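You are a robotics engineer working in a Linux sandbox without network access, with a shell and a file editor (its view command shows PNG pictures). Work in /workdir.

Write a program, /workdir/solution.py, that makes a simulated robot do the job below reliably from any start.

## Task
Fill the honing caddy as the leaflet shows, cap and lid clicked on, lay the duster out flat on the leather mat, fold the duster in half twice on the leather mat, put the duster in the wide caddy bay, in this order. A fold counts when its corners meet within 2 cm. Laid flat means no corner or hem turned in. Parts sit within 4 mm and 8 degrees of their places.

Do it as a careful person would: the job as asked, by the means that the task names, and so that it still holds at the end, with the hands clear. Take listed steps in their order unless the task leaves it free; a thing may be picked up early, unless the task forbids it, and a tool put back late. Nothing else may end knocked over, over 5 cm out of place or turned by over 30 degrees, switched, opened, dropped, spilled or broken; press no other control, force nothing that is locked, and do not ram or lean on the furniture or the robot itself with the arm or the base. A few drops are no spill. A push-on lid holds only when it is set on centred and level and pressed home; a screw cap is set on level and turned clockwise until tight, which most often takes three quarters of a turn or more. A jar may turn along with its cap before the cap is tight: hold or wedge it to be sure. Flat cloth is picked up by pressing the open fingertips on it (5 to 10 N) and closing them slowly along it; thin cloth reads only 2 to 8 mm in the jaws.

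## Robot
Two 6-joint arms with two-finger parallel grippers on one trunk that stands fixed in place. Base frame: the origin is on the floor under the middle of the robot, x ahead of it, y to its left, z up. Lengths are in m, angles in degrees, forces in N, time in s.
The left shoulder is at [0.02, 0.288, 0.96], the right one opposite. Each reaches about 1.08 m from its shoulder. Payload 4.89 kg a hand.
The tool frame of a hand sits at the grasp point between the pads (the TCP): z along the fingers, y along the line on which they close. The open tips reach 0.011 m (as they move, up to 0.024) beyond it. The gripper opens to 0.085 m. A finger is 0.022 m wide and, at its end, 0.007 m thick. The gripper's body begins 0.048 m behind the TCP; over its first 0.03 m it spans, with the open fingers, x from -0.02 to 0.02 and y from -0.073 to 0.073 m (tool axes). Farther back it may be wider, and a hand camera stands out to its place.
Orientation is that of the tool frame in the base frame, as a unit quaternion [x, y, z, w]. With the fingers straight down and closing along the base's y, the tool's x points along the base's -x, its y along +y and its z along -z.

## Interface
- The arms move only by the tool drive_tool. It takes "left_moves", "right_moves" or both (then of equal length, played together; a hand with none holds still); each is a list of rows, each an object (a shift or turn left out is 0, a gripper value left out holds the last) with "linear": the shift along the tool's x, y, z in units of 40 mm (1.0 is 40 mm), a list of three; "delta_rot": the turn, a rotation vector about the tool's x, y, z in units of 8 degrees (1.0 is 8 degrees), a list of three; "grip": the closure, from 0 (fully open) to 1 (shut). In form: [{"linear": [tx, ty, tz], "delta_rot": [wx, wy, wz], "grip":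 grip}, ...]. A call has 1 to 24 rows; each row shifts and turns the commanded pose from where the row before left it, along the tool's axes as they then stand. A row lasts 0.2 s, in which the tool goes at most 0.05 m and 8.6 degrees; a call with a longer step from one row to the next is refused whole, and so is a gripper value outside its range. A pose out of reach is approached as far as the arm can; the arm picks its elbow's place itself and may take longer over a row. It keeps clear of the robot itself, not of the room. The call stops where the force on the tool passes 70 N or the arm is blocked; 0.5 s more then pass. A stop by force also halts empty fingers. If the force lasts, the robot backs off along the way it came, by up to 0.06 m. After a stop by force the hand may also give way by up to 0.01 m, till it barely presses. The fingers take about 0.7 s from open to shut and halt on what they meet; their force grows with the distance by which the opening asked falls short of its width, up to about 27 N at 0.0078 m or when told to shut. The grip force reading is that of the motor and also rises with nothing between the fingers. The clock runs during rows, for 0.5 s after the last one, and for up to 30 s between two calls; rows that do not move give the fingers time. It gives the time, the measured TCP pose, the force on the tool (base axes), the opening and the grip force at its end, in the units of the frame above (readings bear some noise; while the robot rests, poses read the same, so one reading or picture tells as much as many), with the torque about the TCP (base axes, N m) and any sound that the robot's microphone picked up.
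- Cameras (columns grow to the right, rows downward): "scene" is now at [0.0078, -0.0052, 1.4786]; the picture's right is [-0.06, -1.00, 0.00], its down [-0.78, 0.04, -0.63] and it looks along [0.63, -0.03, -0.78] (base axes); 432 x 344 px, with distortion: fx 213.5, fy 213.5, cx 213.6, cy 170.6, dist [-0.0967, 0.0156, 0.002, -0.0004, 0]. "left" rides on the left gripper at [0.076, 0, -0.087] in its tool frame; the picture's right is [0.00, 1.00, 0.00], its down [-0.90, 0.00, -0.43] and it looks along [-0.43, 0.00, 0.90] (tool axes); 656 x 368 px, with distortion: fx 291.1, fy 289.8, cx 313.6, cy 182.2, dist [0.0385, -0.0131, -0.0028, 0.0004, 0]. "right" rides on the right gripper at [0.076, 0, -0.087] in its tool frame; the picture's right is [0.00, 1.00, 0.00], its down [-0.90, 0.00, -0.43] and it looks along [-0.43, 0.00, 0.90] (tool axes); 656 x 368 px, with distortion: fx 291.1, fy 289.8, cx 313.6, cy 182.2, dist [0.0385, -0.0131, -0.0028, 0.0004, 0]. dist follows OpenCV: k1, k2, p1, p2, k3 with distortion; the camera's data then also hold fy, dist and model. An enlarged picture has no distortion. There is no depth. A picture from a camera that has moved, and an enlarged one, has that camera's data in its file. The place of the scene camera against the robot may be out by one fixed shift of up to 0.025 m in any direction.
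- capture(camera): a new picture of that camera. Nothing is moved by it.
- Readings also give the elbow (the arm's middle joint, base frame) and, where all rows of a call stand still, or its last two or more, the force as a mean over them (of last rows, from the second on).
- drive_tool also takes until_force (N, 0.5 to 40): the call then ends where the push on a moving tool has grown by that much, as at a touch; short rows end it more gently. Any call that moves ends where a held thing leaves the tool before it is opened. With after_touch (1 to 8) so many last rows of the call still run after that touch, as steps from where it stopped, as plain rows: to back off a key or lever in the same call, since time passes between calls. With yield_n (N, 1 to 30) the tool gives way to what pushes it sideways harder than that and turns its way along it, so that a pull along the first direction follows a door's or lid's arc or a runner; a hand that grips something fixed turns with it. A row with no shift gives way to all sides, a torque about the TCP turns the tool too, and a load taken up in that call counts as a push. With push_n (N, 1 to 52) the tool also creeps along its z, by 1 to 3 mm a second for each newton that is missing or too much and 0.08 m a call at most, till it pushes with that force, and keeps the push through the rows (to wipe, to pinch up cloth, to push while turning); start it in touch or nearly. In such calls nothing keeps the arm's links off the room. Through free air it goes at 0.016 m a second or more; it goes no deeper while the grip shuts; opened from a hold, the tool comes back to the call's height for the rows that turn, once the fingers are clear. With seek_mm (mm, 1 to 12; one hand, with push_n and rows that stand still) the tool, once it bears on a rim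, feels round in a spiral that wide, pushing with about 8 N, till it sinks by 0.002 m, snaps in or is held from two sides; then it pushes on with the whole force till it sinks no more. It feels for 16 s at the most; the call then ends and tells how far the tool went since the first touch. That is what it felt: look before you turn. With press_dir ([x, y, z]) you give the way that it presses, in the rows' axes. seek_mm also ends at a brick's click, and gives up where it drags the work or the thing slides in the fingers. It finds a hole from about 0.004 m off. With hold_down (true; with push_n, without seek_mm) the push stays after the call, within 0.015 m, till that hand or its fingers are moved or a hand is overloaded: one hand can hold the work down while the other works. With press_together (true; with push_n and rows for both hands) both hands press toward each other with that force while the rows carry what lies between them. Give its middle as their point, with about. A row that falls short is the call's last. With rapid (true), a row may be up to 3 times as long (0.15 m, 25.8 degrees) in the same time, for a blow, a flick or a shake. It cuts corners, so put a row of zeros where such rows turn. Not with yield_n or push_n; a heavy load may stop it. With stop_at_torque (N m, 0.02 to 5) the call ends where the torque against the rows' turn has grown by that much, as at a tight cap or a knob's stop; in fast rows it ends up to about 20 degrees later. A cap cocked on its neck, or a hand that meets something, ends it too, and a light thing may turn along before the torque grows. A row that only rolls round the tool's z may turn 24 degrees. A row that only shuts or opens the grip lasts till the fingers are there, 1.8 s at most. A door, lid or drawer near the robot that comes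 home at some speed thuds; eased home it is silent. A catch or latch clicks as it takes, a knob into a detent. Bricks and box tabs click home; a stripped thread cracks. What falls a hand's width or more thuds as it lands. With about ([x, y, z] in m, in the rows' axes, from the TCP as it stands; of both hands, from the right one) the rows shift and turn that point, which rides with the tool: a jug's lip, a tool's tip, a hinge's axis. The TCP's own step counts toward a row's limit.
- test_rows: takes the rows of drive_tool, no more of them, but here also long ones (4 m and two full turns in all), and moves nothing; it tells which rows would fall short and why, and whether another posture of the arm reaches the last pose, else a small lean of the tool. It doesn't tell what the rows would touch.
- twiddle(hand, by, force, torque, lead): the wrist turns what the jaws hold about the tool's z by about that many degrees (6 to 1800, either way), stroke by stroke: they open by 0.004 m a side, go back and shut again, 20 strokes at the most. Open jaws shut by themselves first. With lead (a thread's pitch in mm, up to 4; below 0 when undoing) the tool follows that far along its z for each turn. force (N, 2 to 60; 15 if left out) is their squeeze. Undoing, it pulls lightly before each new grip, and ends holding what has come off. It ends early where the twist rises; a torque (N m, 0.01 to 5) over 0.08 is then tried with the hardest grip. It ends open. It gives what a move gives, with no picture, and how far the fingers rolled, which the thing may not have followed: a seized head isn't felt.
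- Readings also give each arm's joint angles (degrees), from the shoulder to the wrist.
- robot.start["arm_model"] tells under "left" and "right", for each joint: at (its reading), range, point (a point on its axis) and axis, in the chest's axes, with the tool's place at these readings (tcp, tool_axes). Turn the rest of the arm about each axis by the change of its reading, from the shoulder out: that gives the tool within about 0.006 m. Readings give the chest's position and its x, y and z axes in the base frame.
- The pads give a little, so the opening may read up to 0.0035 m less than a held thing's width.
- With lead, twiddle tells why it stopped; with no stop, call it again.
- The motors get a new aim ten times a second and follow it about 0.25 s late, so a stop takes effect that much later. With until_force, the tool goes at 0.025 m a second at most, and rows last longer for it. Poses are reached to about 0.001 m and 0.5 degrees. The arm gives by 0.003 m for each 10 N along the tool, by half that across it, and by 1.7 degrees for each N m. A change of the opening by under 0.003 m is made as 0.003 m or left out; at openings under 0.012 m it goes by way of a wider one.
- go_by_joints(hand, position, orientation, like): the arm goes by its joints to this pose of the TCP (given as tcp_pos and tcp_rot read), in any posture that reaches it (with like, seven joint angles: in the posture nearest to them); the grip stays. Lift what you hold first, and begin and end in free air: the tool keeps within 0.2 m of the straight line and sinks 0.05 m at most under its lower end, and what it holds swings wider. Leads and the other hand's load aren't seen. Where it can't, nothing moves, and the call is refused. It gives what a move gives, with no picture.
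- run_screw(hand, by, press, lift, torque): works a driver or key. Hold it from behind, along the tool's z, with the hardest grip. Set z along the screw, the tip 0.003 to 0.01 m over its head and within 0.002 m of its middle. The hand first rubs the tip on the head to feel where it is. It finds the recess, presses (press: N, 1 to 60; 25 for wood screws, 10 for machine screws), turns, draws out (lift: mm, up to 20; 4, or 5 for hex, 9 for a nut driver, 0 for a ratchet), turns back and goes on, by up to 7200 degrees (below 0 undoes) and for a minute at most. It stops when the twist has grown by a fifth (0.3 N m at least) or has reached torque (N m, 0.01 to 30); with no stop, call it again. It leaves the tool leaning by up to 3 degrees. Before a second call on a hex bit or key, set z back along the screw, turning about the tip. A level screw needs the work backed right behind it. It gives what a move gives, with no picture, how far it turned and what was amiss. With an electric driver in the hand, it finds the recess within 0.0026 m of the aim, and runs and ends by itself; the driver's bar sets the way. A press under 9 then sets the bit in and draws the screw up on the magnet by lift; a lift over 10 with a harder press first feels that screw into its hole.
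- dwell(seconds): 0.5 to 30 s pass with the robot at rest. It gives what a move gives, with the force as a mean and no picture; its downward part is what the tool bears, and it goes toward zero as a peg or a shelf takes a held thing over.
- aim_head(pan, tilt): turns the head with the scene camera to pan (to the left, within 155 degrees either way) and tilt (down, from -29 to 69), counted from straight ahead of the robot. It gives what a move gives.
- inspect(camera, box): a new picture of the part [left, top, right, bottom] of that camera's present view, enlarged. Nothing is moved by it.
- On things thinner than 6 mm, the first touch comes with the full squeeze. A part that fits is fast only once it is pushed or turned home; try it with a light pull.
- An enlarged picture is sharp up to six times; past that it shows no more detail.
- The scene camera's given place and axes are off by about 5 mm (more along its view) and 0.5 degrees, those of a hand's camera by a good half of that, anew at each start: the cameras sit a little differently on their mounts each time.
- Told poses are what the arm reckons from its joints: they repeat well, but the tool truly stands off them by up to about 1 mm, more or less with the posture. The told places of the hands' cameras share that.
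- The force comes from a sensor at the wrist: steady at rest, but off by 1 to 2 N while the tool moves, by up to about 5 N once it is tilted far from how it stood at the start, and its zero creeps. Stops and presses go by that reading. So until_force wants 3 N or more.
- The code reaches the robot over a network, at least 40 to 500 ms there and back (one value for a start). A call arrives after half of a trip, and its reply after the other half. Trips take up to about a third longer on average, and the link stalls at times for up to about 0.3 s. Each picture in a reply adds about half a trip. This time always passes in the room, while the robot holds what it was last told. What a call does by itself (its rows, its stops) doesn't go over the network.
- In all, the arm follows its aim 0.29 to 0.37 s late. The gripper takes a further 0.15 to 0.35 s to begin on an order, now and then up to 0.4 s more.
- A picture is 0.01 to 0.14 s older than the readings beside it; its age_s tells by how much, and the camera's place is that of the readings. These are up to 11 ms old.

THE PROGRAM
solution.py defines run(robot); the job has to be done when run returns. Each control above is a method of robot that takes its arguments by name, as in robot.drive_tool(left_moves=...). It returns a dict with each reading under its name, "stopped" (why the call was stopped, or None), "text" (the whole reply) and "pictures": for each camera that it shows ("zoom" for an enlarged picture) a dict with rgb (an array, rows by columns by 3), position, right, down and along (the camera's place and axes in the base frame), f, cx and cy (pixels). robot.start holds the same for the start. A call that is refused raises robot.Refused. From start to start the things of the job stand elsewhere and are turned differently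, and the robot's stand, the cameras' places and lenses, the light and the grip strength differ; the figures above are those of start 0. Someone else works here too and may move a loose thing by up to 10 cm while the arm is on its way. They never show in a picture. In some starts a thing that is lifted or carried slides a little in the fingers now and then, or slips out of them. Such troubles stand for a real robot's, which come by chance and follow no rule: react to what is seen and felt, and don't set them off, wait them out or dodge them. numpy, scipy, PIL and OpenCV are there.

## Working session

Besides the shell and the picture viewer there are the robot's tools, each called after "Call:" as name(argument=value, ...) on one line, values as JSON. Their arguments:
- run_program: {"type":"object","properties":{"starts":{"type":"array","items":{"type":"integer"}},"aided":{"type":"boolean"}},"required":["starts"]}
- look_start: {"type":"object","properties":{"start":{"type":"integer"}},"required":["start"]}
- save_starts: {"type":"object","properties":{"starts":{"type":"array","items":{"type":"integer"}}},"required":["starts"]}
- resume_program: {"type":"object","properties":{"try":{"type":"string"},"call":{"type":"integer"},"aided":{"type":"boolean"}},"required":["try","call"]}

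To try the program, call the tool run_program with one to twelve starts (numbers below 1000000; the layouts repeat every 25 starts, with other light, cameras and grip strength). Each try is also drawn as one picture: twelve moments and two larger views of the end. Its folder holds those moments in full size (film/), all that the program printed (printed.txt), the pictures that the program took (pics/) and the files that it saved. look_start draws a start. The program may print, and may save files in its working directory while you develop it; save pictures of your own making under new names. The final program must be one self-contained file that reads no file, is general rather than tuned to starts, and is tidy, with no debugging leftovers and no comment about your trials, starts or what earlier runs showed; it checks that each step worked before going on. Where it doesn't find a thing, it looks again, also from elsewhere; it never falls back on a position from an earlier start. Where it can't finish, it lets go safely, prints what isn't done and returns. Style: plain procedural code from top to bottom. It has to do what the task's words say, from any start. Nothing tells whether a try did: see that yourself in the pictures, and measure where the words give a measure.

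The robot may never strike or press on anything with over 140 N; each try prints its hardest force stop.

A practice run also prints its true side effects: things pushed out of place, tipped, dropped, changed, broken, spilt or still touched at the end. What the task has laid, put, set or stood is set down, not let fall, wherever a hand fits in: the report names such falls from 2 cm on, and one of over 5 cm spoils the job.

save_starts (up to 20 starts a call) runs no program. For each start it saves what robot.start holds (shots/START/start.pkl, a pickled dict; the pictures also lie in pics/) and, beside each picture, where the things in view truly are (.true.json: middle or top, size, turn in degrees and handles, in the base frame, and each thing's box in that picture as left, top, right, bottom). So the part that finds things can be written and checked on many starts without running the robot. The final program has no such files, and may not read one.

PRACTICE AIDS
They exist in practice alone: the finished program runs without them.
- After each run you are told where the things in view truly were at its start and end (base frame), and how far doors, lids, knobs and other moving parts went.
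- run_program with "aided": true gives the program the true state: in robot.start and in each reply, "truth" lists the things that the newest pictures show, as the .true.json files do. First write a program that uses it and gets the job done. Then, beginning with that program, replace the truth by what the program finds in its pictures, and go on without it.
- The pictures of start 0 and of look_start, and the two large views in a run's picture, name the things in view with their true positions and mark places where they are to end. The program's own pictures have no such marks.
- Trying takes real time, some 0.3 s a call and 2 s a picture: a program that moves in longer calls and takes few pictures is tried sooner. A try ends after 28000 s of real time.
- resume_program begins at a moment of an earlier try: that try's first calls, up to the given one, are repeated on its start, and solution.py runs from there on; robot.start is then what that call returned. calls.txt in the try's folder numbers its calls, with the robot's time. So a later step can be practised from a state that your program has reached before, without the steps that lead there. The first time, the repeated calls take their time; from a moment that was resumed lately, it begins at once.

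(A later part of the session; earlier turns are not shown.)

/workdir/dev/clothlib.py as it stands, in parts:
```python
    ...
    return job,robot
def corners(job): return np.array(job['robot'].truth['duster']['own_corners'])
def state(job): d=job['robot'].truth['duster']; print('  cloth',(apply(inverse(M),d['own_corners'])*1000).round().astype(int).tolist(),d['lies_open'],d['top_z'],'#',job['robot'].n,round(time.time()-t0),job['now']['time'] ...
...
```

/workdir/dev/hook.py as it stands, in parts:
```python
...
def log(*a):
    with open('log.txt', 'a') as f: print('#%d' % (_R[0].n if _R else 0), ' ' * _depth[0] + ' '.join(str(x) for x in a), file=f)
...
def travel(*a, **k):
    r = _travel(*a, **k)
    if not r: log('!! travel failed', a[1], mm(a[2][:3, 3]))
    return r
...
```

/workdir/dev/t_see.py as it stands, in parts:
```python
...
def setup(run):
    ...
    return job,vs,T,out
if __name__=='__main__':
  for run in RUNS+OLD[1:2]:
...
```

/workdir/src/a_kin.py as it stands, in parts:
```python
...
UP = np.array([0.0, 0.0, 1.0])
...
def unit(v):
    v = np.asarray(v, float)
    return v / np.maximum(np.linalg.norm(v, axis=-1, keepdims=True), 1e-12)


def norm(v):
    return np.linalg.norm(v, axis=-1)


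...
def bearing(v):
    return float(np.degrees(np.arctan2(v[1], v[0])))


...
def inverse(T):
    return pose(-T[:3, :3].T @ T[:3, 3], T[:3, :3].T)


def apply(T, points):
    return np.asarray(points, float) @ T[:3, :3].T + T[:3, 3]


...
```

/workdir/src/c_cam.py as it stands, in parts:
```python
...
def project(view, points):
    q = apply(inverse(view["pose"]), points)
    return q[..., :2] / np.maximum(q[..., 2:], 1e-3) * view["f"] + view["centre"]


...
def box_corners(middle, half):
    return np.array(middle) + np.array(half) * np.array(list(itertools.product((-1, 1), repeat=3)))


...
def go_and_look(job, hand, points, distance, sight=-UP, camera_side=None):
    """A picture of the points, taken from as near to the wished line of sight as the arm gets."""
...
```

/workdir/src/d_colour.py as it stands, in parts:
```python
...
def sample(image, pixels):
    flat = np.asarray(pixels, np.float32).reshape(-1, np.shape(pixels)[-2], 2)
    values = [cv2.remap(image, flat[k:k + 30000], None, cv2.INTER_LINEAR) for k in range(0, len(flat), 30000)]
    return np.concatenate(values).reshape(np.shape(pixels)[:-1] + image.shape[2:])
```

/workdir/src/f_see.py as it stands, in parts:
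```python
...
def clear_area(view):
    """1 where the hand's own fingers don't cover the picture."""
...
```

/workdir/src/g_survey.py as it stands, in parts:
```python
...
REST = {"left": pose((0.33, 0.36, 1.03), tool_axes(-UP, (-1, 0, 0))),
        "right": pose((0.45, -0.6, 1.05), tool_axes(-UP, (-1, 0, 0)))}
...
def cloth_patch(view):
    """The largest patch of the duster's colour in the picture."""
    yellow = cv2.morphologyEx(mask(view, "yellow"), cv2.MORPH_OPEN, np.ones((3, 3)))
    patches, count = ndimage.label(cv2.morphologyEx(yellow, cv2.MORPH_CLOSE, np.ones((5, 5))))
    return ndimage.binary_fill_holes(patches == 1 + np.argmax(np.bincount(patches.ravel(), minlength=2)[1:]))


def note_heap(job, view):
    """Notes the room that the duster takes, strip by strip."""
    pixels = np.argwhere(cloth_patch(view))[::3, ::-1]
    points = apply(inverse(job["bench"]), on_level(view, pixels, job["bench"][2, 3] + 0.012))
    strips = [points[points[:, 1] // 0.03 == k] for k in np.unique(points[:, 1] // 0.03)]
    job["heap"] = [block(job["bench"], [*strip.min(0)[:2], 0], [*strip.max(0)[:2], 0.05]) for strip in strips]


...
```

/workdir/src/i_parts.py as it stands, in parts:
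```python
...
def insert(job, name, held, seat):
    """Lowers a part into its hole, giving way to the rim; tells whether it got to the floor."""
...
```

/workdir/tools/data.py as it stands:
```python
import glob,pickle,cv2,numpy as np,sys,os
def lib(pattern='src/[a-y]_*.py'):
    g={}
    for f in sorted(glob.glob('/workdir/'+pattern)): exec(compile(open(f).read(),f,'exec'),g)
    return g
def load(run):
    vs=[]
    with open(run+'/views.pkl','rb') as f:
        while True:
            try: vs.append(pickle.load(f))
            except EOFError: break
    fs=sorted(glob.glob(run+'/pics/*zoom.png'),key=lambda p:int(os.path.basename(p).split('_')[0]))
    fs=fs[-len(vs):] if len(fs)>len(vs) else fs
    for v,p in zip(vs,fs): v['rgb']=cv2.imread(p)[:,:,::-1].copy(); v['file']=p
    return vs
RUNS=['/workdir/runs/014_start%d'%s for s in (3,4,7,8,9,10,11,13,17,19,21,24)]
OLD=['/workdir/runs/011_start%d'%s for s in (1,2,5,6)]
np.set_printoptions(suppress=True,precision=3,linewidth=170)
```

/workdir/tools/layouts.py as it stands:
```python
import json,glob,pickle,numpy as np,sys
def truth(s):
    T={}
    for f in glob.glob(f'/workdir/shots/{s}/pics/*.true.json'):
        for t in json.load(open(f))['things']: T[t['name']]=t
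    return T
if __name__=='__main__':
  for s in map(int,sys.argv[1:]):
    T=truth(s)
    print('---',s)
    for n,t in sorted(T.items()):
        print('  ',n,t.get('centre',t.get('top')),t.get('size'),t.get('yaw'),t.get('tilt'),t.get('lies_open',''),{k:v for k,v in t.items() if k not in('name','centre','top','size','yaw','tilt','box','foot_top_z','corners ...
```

View /workdir/pics/m1.png

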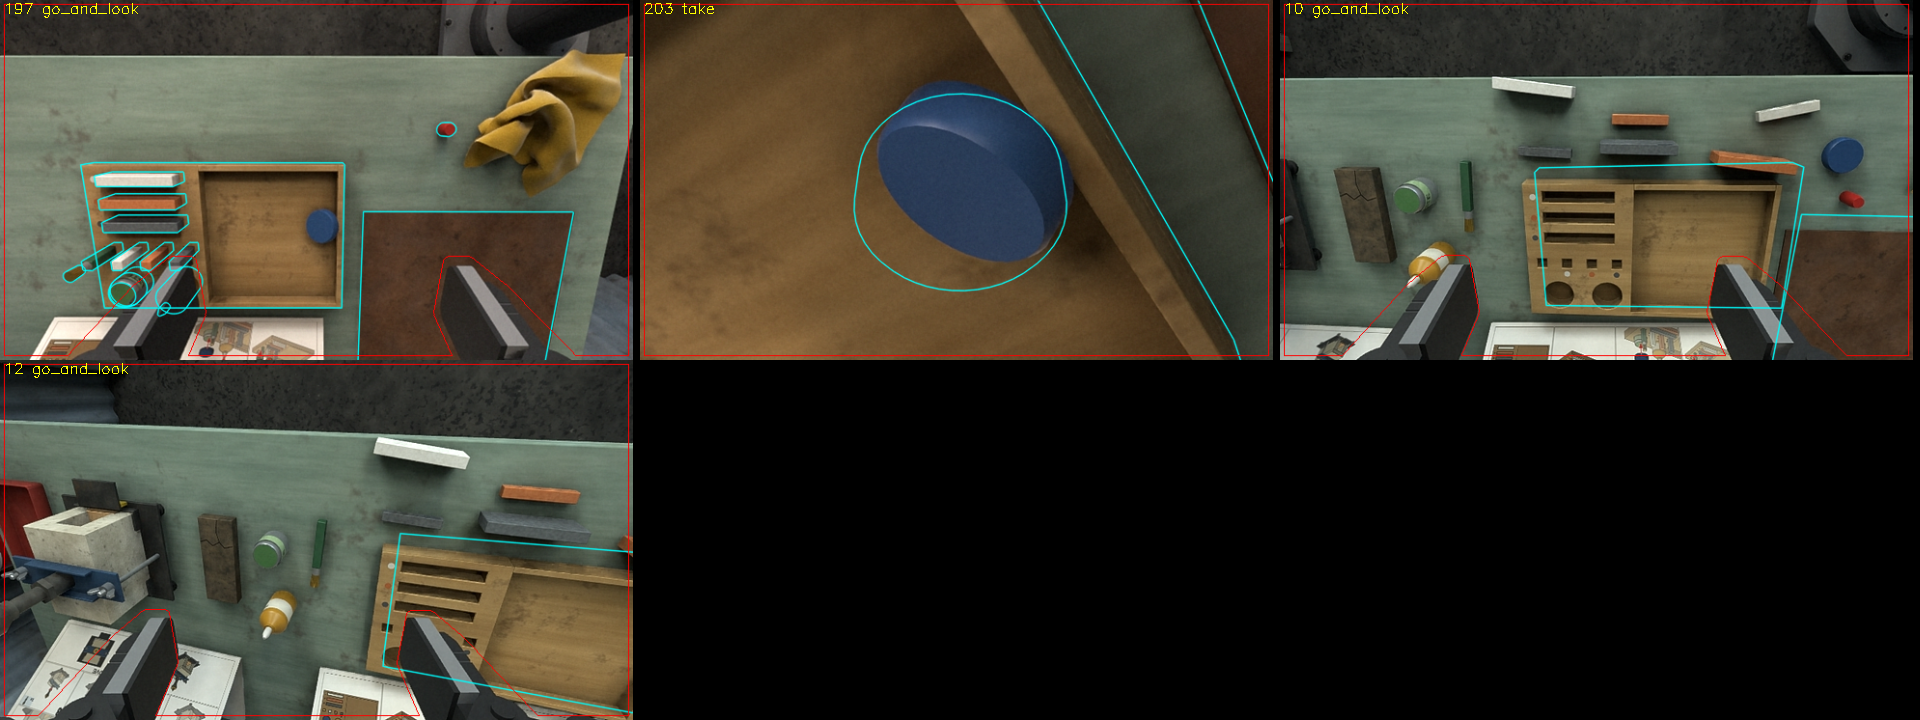

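```bash
cd /workdir && cat > src/j_cloth_see.py <<'E'


# ---------------------------------------------------------------- seeing the duster (places count from the mat's middle)

SIDE = 0.24
MAT_HALF, MAT_THICK = 0.153, 0.003


def flat(points, height=0.0):
    points = np.asarray(points, float)[..., :2]
    return np.concatenate([points, np.full_like(points[..., :1], height)], -1)


def leftward(way):
    return np.cross(UP, flat(way))


def cloth_map(job, views, middle, level):
    """The duster as seen from straight above, a pixel to the millimetre, or None."""
    origin = flat(middle, level) - [0.28, 0.28, 0]
    grid = apply(job["bench"], origin + flat(np.dstack(np.meshgrid(*[np.arange(560) / 1000] * 2))))
    pixels = [project(view, grid) for view in views]
    clear = np.array([sample(clear_area(view), at) > 0.99 for view, at in zip(views, pixels)])
    yellow = np.array([sample(cloth_patch(view).astype(np.float32), at) > 0.5 for view, at in zip(views, pixels)])
    area = np.all(yellow | ~clear, axis=0) & np.any(yellow & clear, axis=0)
    if area.sum() < 4000:
        return None
    rim = max(cv2.findContours(area.astype(np.uint8), cv2.RETR_EXTERNAL, cv2.CHAIN_APPROX_NONE)[0], key=len)[:, 0]
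    whole = ndimage.binary_erosion(clear.any(0), iterations=3)[rim[:, 1], rim[:, 0]].all()
    rim = ndimage.gaussian_filter1d(rim.astype(float), 1.2, axis=0, mode="wrap")
    marks = np.concatenate([[0], np.cumsum(norm(np.diff(rim, axis=0)))])
    rim = np.column_stack([np.interp(np.arange(marks[-1]), marks, column) for column in rim.T])
    shade = np.array([np.log(sample(view["rgb"], at).mean(2) + 4) for view, at in zip(views, pixels)])
    return {"origin": origin, "area": area, "raised": np.any(yellow & clear, axis=0) & ~area, "shade": shade,
            "rim": origin + flat(rim) / 1000, "whole": whole}


def see_cloth(job, around, level=MAT_THICK):
    """Looks at the duster, which should lie within these points, from two sides; None if it isn't found."""
    bench = job["bench"]
    travel(job, "left", REST["left"], opening=0.085)
    for middle, half in (((around.min(0) + around.max(0)) / 2, np.ptp(around, axis=0) / 2 + 0.03),
                         ((0, -0.15, 0), (0.3, 0.26, 0)), ((0.1, -0.05, 0), (0.35, 0.3, 0))):
        points = apply(bench, box_corners(flat(middle, 0.01), flat(half, 0.01)))
        views = [go_and_look(job, "right", points, 0.27 + half[1], bench[:3, :3] @ (slant, 0.15, -1)) for slant in (-0.2, 0.2)]
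        cloth = cloth_map(job, [view for view in views if view], middle, level) if any(views) else None
        if cloth and cloth["whole"]:
            note_heap(job, next(filter(None, views)))
            return cloth
    return None


def near(cloth, point, reach):
    rows, columns = np.ogrid[:560, :560]
    x, y = 1000 * (point - cloth["origin"])[:2]
    return np.hypot(columns - x, rows - y) < 1000 * reach


def creases(cloth):
    """How sharply the brightness changes at each place inside the duster."""
    slopes = [ndimage.gaussian_gradient_magnitude(shade, 1.3) for shade in cloth["shade"]]
    return np.mean(slopes, axis=0) * ndimage.binary_erosion(cloth["area"], iterations=5)


def cloth_corners(cloth):
    """The points of the outline that may be true corners, in their order round it, each with its two hems."""
    rim, found, lines = cloth["rim"], [], creases(cloth)
    before, after = unit(np.roll(rim, 9, 0) - rim), unit(np.roll(rim, -9, 0) - rim)
    sharp = np.where(np.cross(before, after)[:, 2] > 0, (before * after).sum(1), -1)
    for k in np.flatnonzero((sharp == ndimage.maximum_filter1d(sharp, 31, mode="wrap")) & (sharp > -0.8)):
        sides = [rim[(k + way * np.arange(4, 30)) % len(rim)] for way in (-1, 1)]
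        hems = [unit(side[-5:].mean(0) - side[:5].mean(0)) for side in sides]
        angle = bearing(hems[1]) - bearing(hems[0])
        bend = max(np.std(side @ leftward(hem)) for side, hem in zip(sides, hems))
        tip = rim[k] - 0.002 * unit(hems[0] + hems[1])
        blunt = np.degrees(np.arccos(sharp[k])) - 100
        marks = [abs(angle % 360 - 88) / 15, bend / 0.0008, max(0, blunt) / 10,
                 cloth["raised"][near(cloth, tip, 0.025)].sum() / 120, lines[near(cloth, tip, 0.04)].sum() / 15]
        found.append({"tip": tip, "hems": hems, "doubt": float(norm(marks)), "marks": marks})
    return found
E
cat > dev/t_corner.py <<'E'
import sys; sys.path.insert(0,'dev')
from t_see import *
def draw_cloth(job,views,cloth,own,size=400,crop=None):
    grid=apply(job['bench'],cloth['origin']+flat(np.dstack(np.meshgrid(*[np.arange(560)/1000]*2))))
    im=sample(views[0]['rgb'],project(views[0],grid)); im=np.clip(im[:,:,::-1]*np.exp(4.85-views[0]['paint'][2]),0,255).astype(np.uint8).copy()
    px=lambda p:tuple(((p-cloth['origin'])[:2]*1000).round().astype(int).tolist())
    for k,p in enumerate(own): cv2.circle(im,px(p),5,[(0,0,255),(255,0,0),(0,255,0),(255,255,255)][k],1)
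    return im,px
if __name__=='__main__':
  ims=[]
  for run in RUNS:
    job,vs,T,out=setup(run); cloth=cloth_map(job,vs[2:4],(-.05,-.25,0),.001); own=apply(inverse(job['bench']),T['duster']['own_corners'])
    im,px=draw_cloth(job,vs[3:4],cloth,own)
    for c in cloth_corners(cloth):
        d=norm((own-c['tip'])[:,:2]).min()
        for h in c['hems']: cv2.line(im,px(c['tip']),px(c['tip']+.02*h),(255,255,0),1)
        cv2.putText(im,'%.1f'%c['doubt'],px(c['tip']),0,.5,(255,255,255),1)
        if d<.01 and c['doubt']>2.5 or d>.01 and c['doubt']<3: print(run[-3:],d<.01,np.round(c['marks'],1))
    ims.append(cv2.resize(im[130:430,100:460],None,fx=1.3,fy=1.3))
  cv2.imwrite('pics/m1.png',np.vstack([np.hstack(ims[k:k+4]) for k in range(0,len(ims),4)]))
E
rm pics/m1.png; python dev/t_corner.py
```

```text
rt3 False [0.1 0.4 1.3 0.  0.8]
rt3 True [2.9 3.7 0.7 0.  3.2]
rt4 False [0.2 0.3 0.1 0.  0.7]
rt4 True [0.7 0.6 0.4 0.2 3.4]
rt7 False [0.2 0.4 0.7 0.  0.5]
rt7 True [0.7 0.4 0.8 0.2 4.2]
rt7 True [1.1 1.3 1.5 0.  1.5]
rt7 True [6.4 1.8 3.6 0.  5.3]
rt8 True [1.8 1.4 1.2 0.  1. ]
rt8 True [2.4 1.2 0.  0.  1.4]
rt8 True [1.4 2.1 2.4 0.  2.8]
rt9 False [0.4 0.3 1.6 0.  0.8]
rt9 True [1.7 1.  0.2 0.  1.6]
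rt9 True [5.2 2.5 0.  0.  3.7]
t10 True [3.2 2.2 1.  0.  1.4]
t10 False [1.5 2.1 0.2 0.  1.1]
t10 True [3.3 1.1 0.  0.  1. ]
t10 True [1.2 2.6 1.7 0.  2.5]
t11 True [0.4 0.5 1.6 0.3 2.4]
t11 True [2.1 1.  0.  0.  1.4]
t11 True [3.6 1.7 2.3 0.  5.6]
t13 True [0.1 0.6 1.2 0.1 4.5]
t13 True [0.4 2.1 3.8 0.1 2.8]
t13 True [2.7 2.2 2.3 0.  1.3]
t17 False [0.2 0.3 0.5 0.  0.5]
t17 True [0.6 0.4 0.8 0.1 3.8]
t17 True [1.9 1.2 0.8 0.  1.4]
t17 True [4.2 3.1 0.  0.  3.9]
t19 False [0.1 0.5 0.8 0.  0.6]
t19 True [3.9 1.  0.  0.  0.9]
t21 False [0.5 0.4 0.6 0.  0.5]
t21 True [2.8 1.8 0.  0.2 1. ]
t24 False [0.  0.4 1.3 0.  0.4]
t24 True [0.5 0.4 1.4 0.2 4.4]
t24 True [2.  1.  0.  0.  1.3]
```

View /workdir/pics/m1.png

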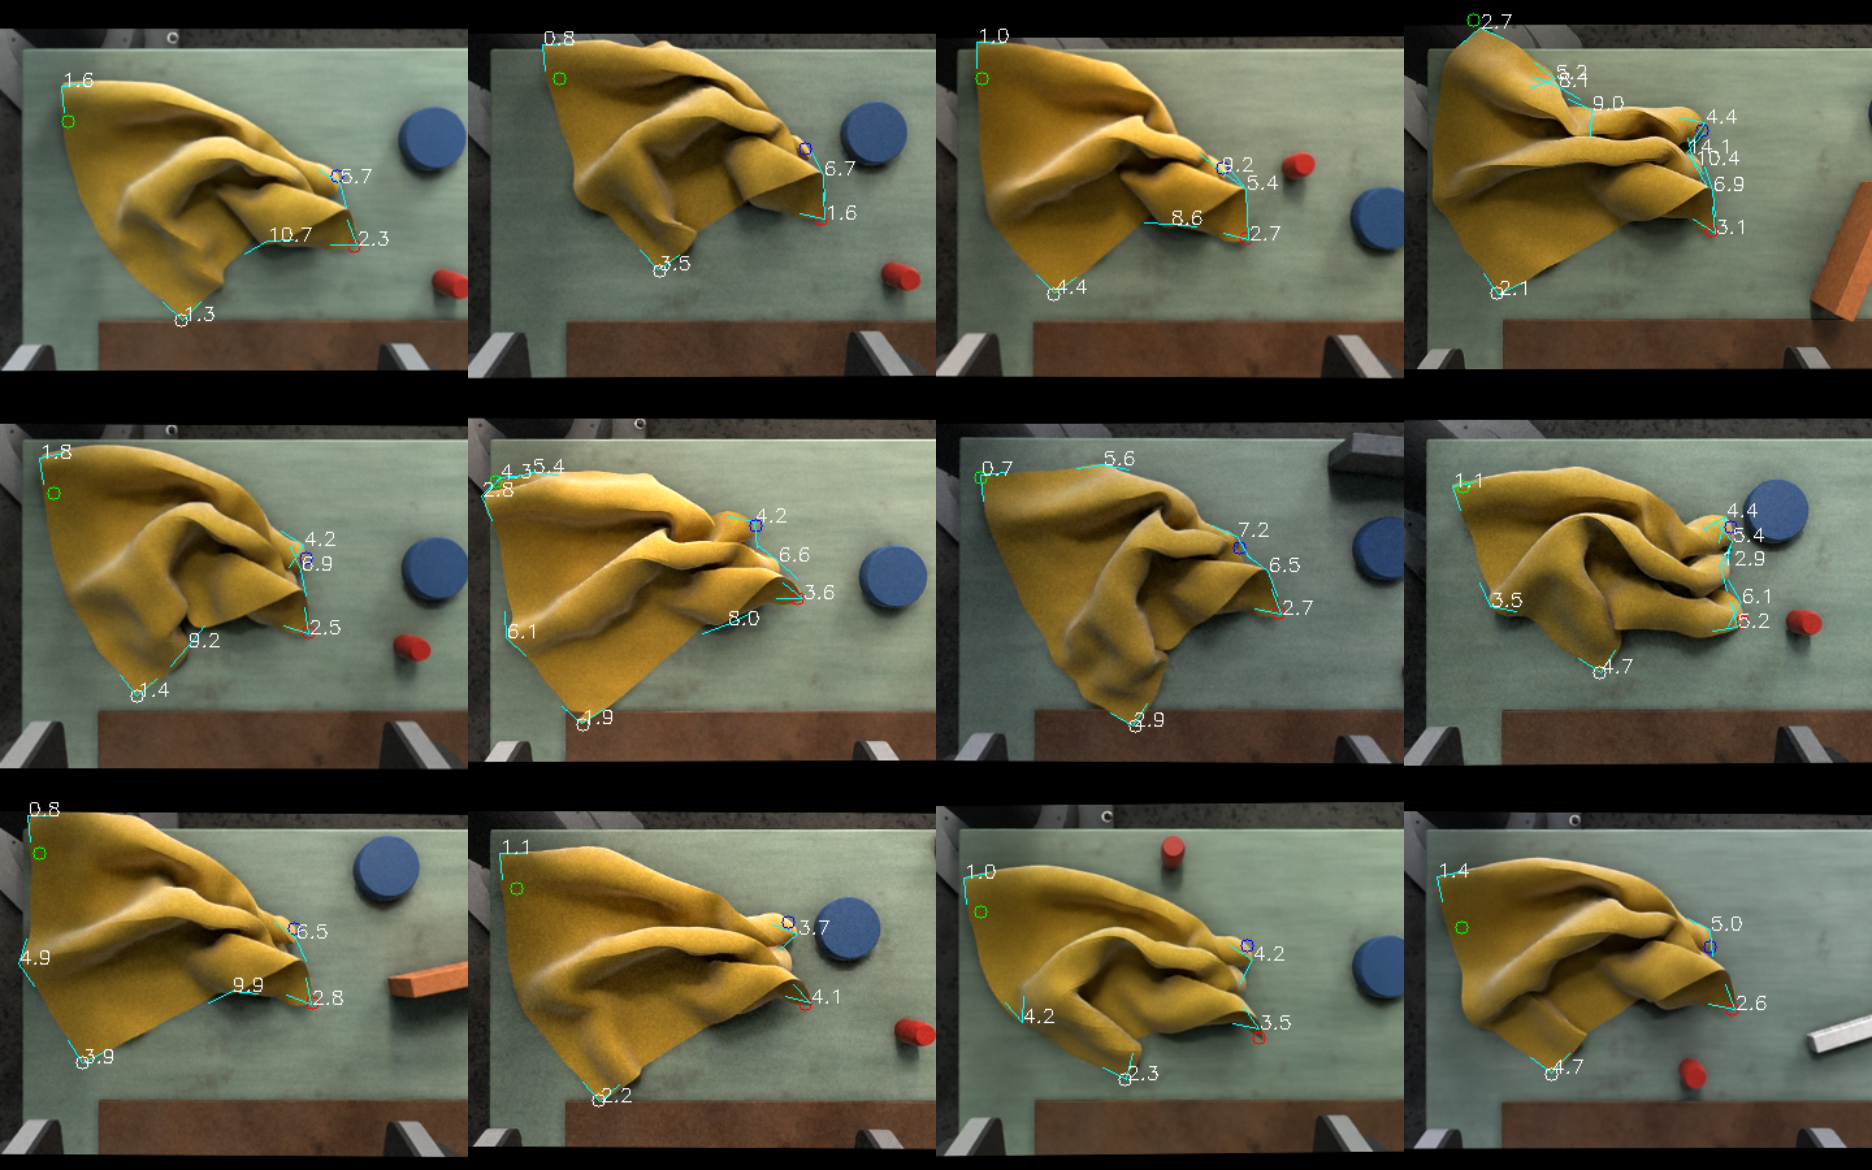

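```bash
cd /workdir && ls -la . src dev tools && wc -l src/*.py
```

```text
.:
total 108
drwxr-xr-x  9 agent agent  4096 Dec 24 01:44 .
drwxr-xr-x 22 root  root   4096 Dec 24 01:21 ..
drwxr-xr-x  2 agent agent  4096 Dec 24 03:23 dev
drwxr-xr-x  2 agent agent  4096 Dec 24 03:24 pics
drwxr-xr-x 43 agent agent  4096 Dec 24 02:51 runs
drwxr-xr-x 74 agent agent  4096 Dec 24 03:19 shots
-rw-r--r--  1 agent agent 68175 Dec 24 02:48 solution.py
drwxr-xr-x  2 agent agent  4096 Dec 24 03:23 src
drwxr-xr-x  3 agent agent  4096 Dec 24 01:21 start0
drwxr-xr-x  2 agent agent  4096 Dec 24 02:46 tools

dev:
total 88
drwxr-xr-x 2 agent agent 4096 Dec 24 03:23 .
drwxr-xr-x 9 agent agent 4096 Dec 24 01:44 ..
-rw-r--r-- 1 agent agent  278 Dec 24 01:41 D0.pkl
-rw-r--r-- 1 agent agent 1913 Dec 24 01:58 cloth1.py
-rw-r--r-- 1 agent agent 1508 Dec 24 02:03 clothlib.py
-rw-r--r-- 1 agent agent 2189 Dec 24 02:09 col1.py
-rw-r--r-- 1 agent agent  750 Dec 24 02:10 col2.py
-rw-r--r-- 1 agent agent 5402 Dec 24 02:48 hook.py
-rw-r--r-- 1 agent agent 3210 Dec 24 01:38 main1.py
-rw-r--r-- 1 agent agent 1825 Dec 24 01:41 main2.py
-rw-r--r-- 1 agent agent 3123 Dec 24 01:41 meas1.py
-rw-r--r-- 1 agent agent 1578 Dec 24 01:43 meas2.py
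-rw-r--r-- 1 agent agent 2423 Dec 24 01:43 meas3.py
-rw-r--r-- 1 agent agent 1363 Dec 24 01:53 survey1.py
-rw-r--r-- 1 agent agent 3056 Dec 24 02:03 survey2.py
-rw-r--r-- 1 agent agent 1306 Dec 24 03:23 t_corner.py
-rw-r--r-- 1 agent agent 1106 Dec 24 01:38 t_kin.py
-rw-r--r-- 1 agent agent 1813 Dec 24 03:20 t_paint.py
-rw-r--r-- 1 agent agent 1523 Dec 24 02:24 t_plan.py
-rw-r--r-- 1 agent agent 1060 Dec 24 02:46 t_seat.py
-rw-r--r-- 1 agent agent 2201 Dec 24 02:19 t_see.py

src:
total 96
drwxr-xr-x 2 agent agent  4096 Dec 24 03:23 .
drwxr-xr-x 9 agent agent  4096 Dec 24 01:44 ..
-rw-r--r-- 1 agent agent  7046 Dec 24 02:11 a_kin.py
-rw-r--r-- 1 agent agent  5543 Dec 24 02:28 b_move.py
-rw-r--r-- 1 agent agent  3761 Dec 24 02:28 c_cam.py
-rw-r--r-- 1 agent agent  2823 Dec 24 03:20 d_colour.py
-rw-r--r-- 1 agent agent  5425 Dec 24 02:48 e_things.py
-rw-r--r-- 1 agent agent 13925 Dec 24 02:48 f_see.py
-rw-r--r-- 1 agent agent  5799 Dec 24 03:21 g_survey.py
-rw-r--r-- 1 agent agent  7404 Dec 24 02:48 h_plan.py
-rw-r--r-- 1 agent agent 11235 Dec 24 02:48 i_parts.py
-rw-r--r-- 1 agent agent  4296 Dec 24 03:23 j_cloth_see.py
-rw-r--r-- 1 agent agent   558 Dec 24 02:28 z_run.py

tools:
total 36
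drwxr-xr-x 2 agent agent 4096 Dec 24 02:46 .
drwxr-xr-x 9 agent agent 4096 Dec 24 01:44 ..
-rwxr-xr-x 1 agent agent  256 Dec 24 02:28 build.sh
-rw-r--r-- 1 agent agent  796 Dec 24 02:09 data.py
-rw-r--r-- 1 agent agent  700 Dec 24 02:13 draw.py
-rw-r--r-- 1 agent agent  273 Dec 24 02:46 ed.py
-rw-r--r-- 1 agent agent  586 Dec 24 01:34 layouts.py
-rw-r--r-- 1 agent agent  815 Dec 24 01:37 mont.py
-rw-r--r-- 1 agent agent  755 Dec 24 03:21 show.py
  181 src/a_kin.py
  138 src/b_move.py
   74 src/c_cam.py
   59 src/d_colour.py
  103 src/e_things.py
  252 src/f_see.py
  121 src/g_survey.py
  147 src/h_plan.py
  265 src/i_parts.py
   80 src/j_cloth_see.py
   15 src/z_run.py
 1435 total
```

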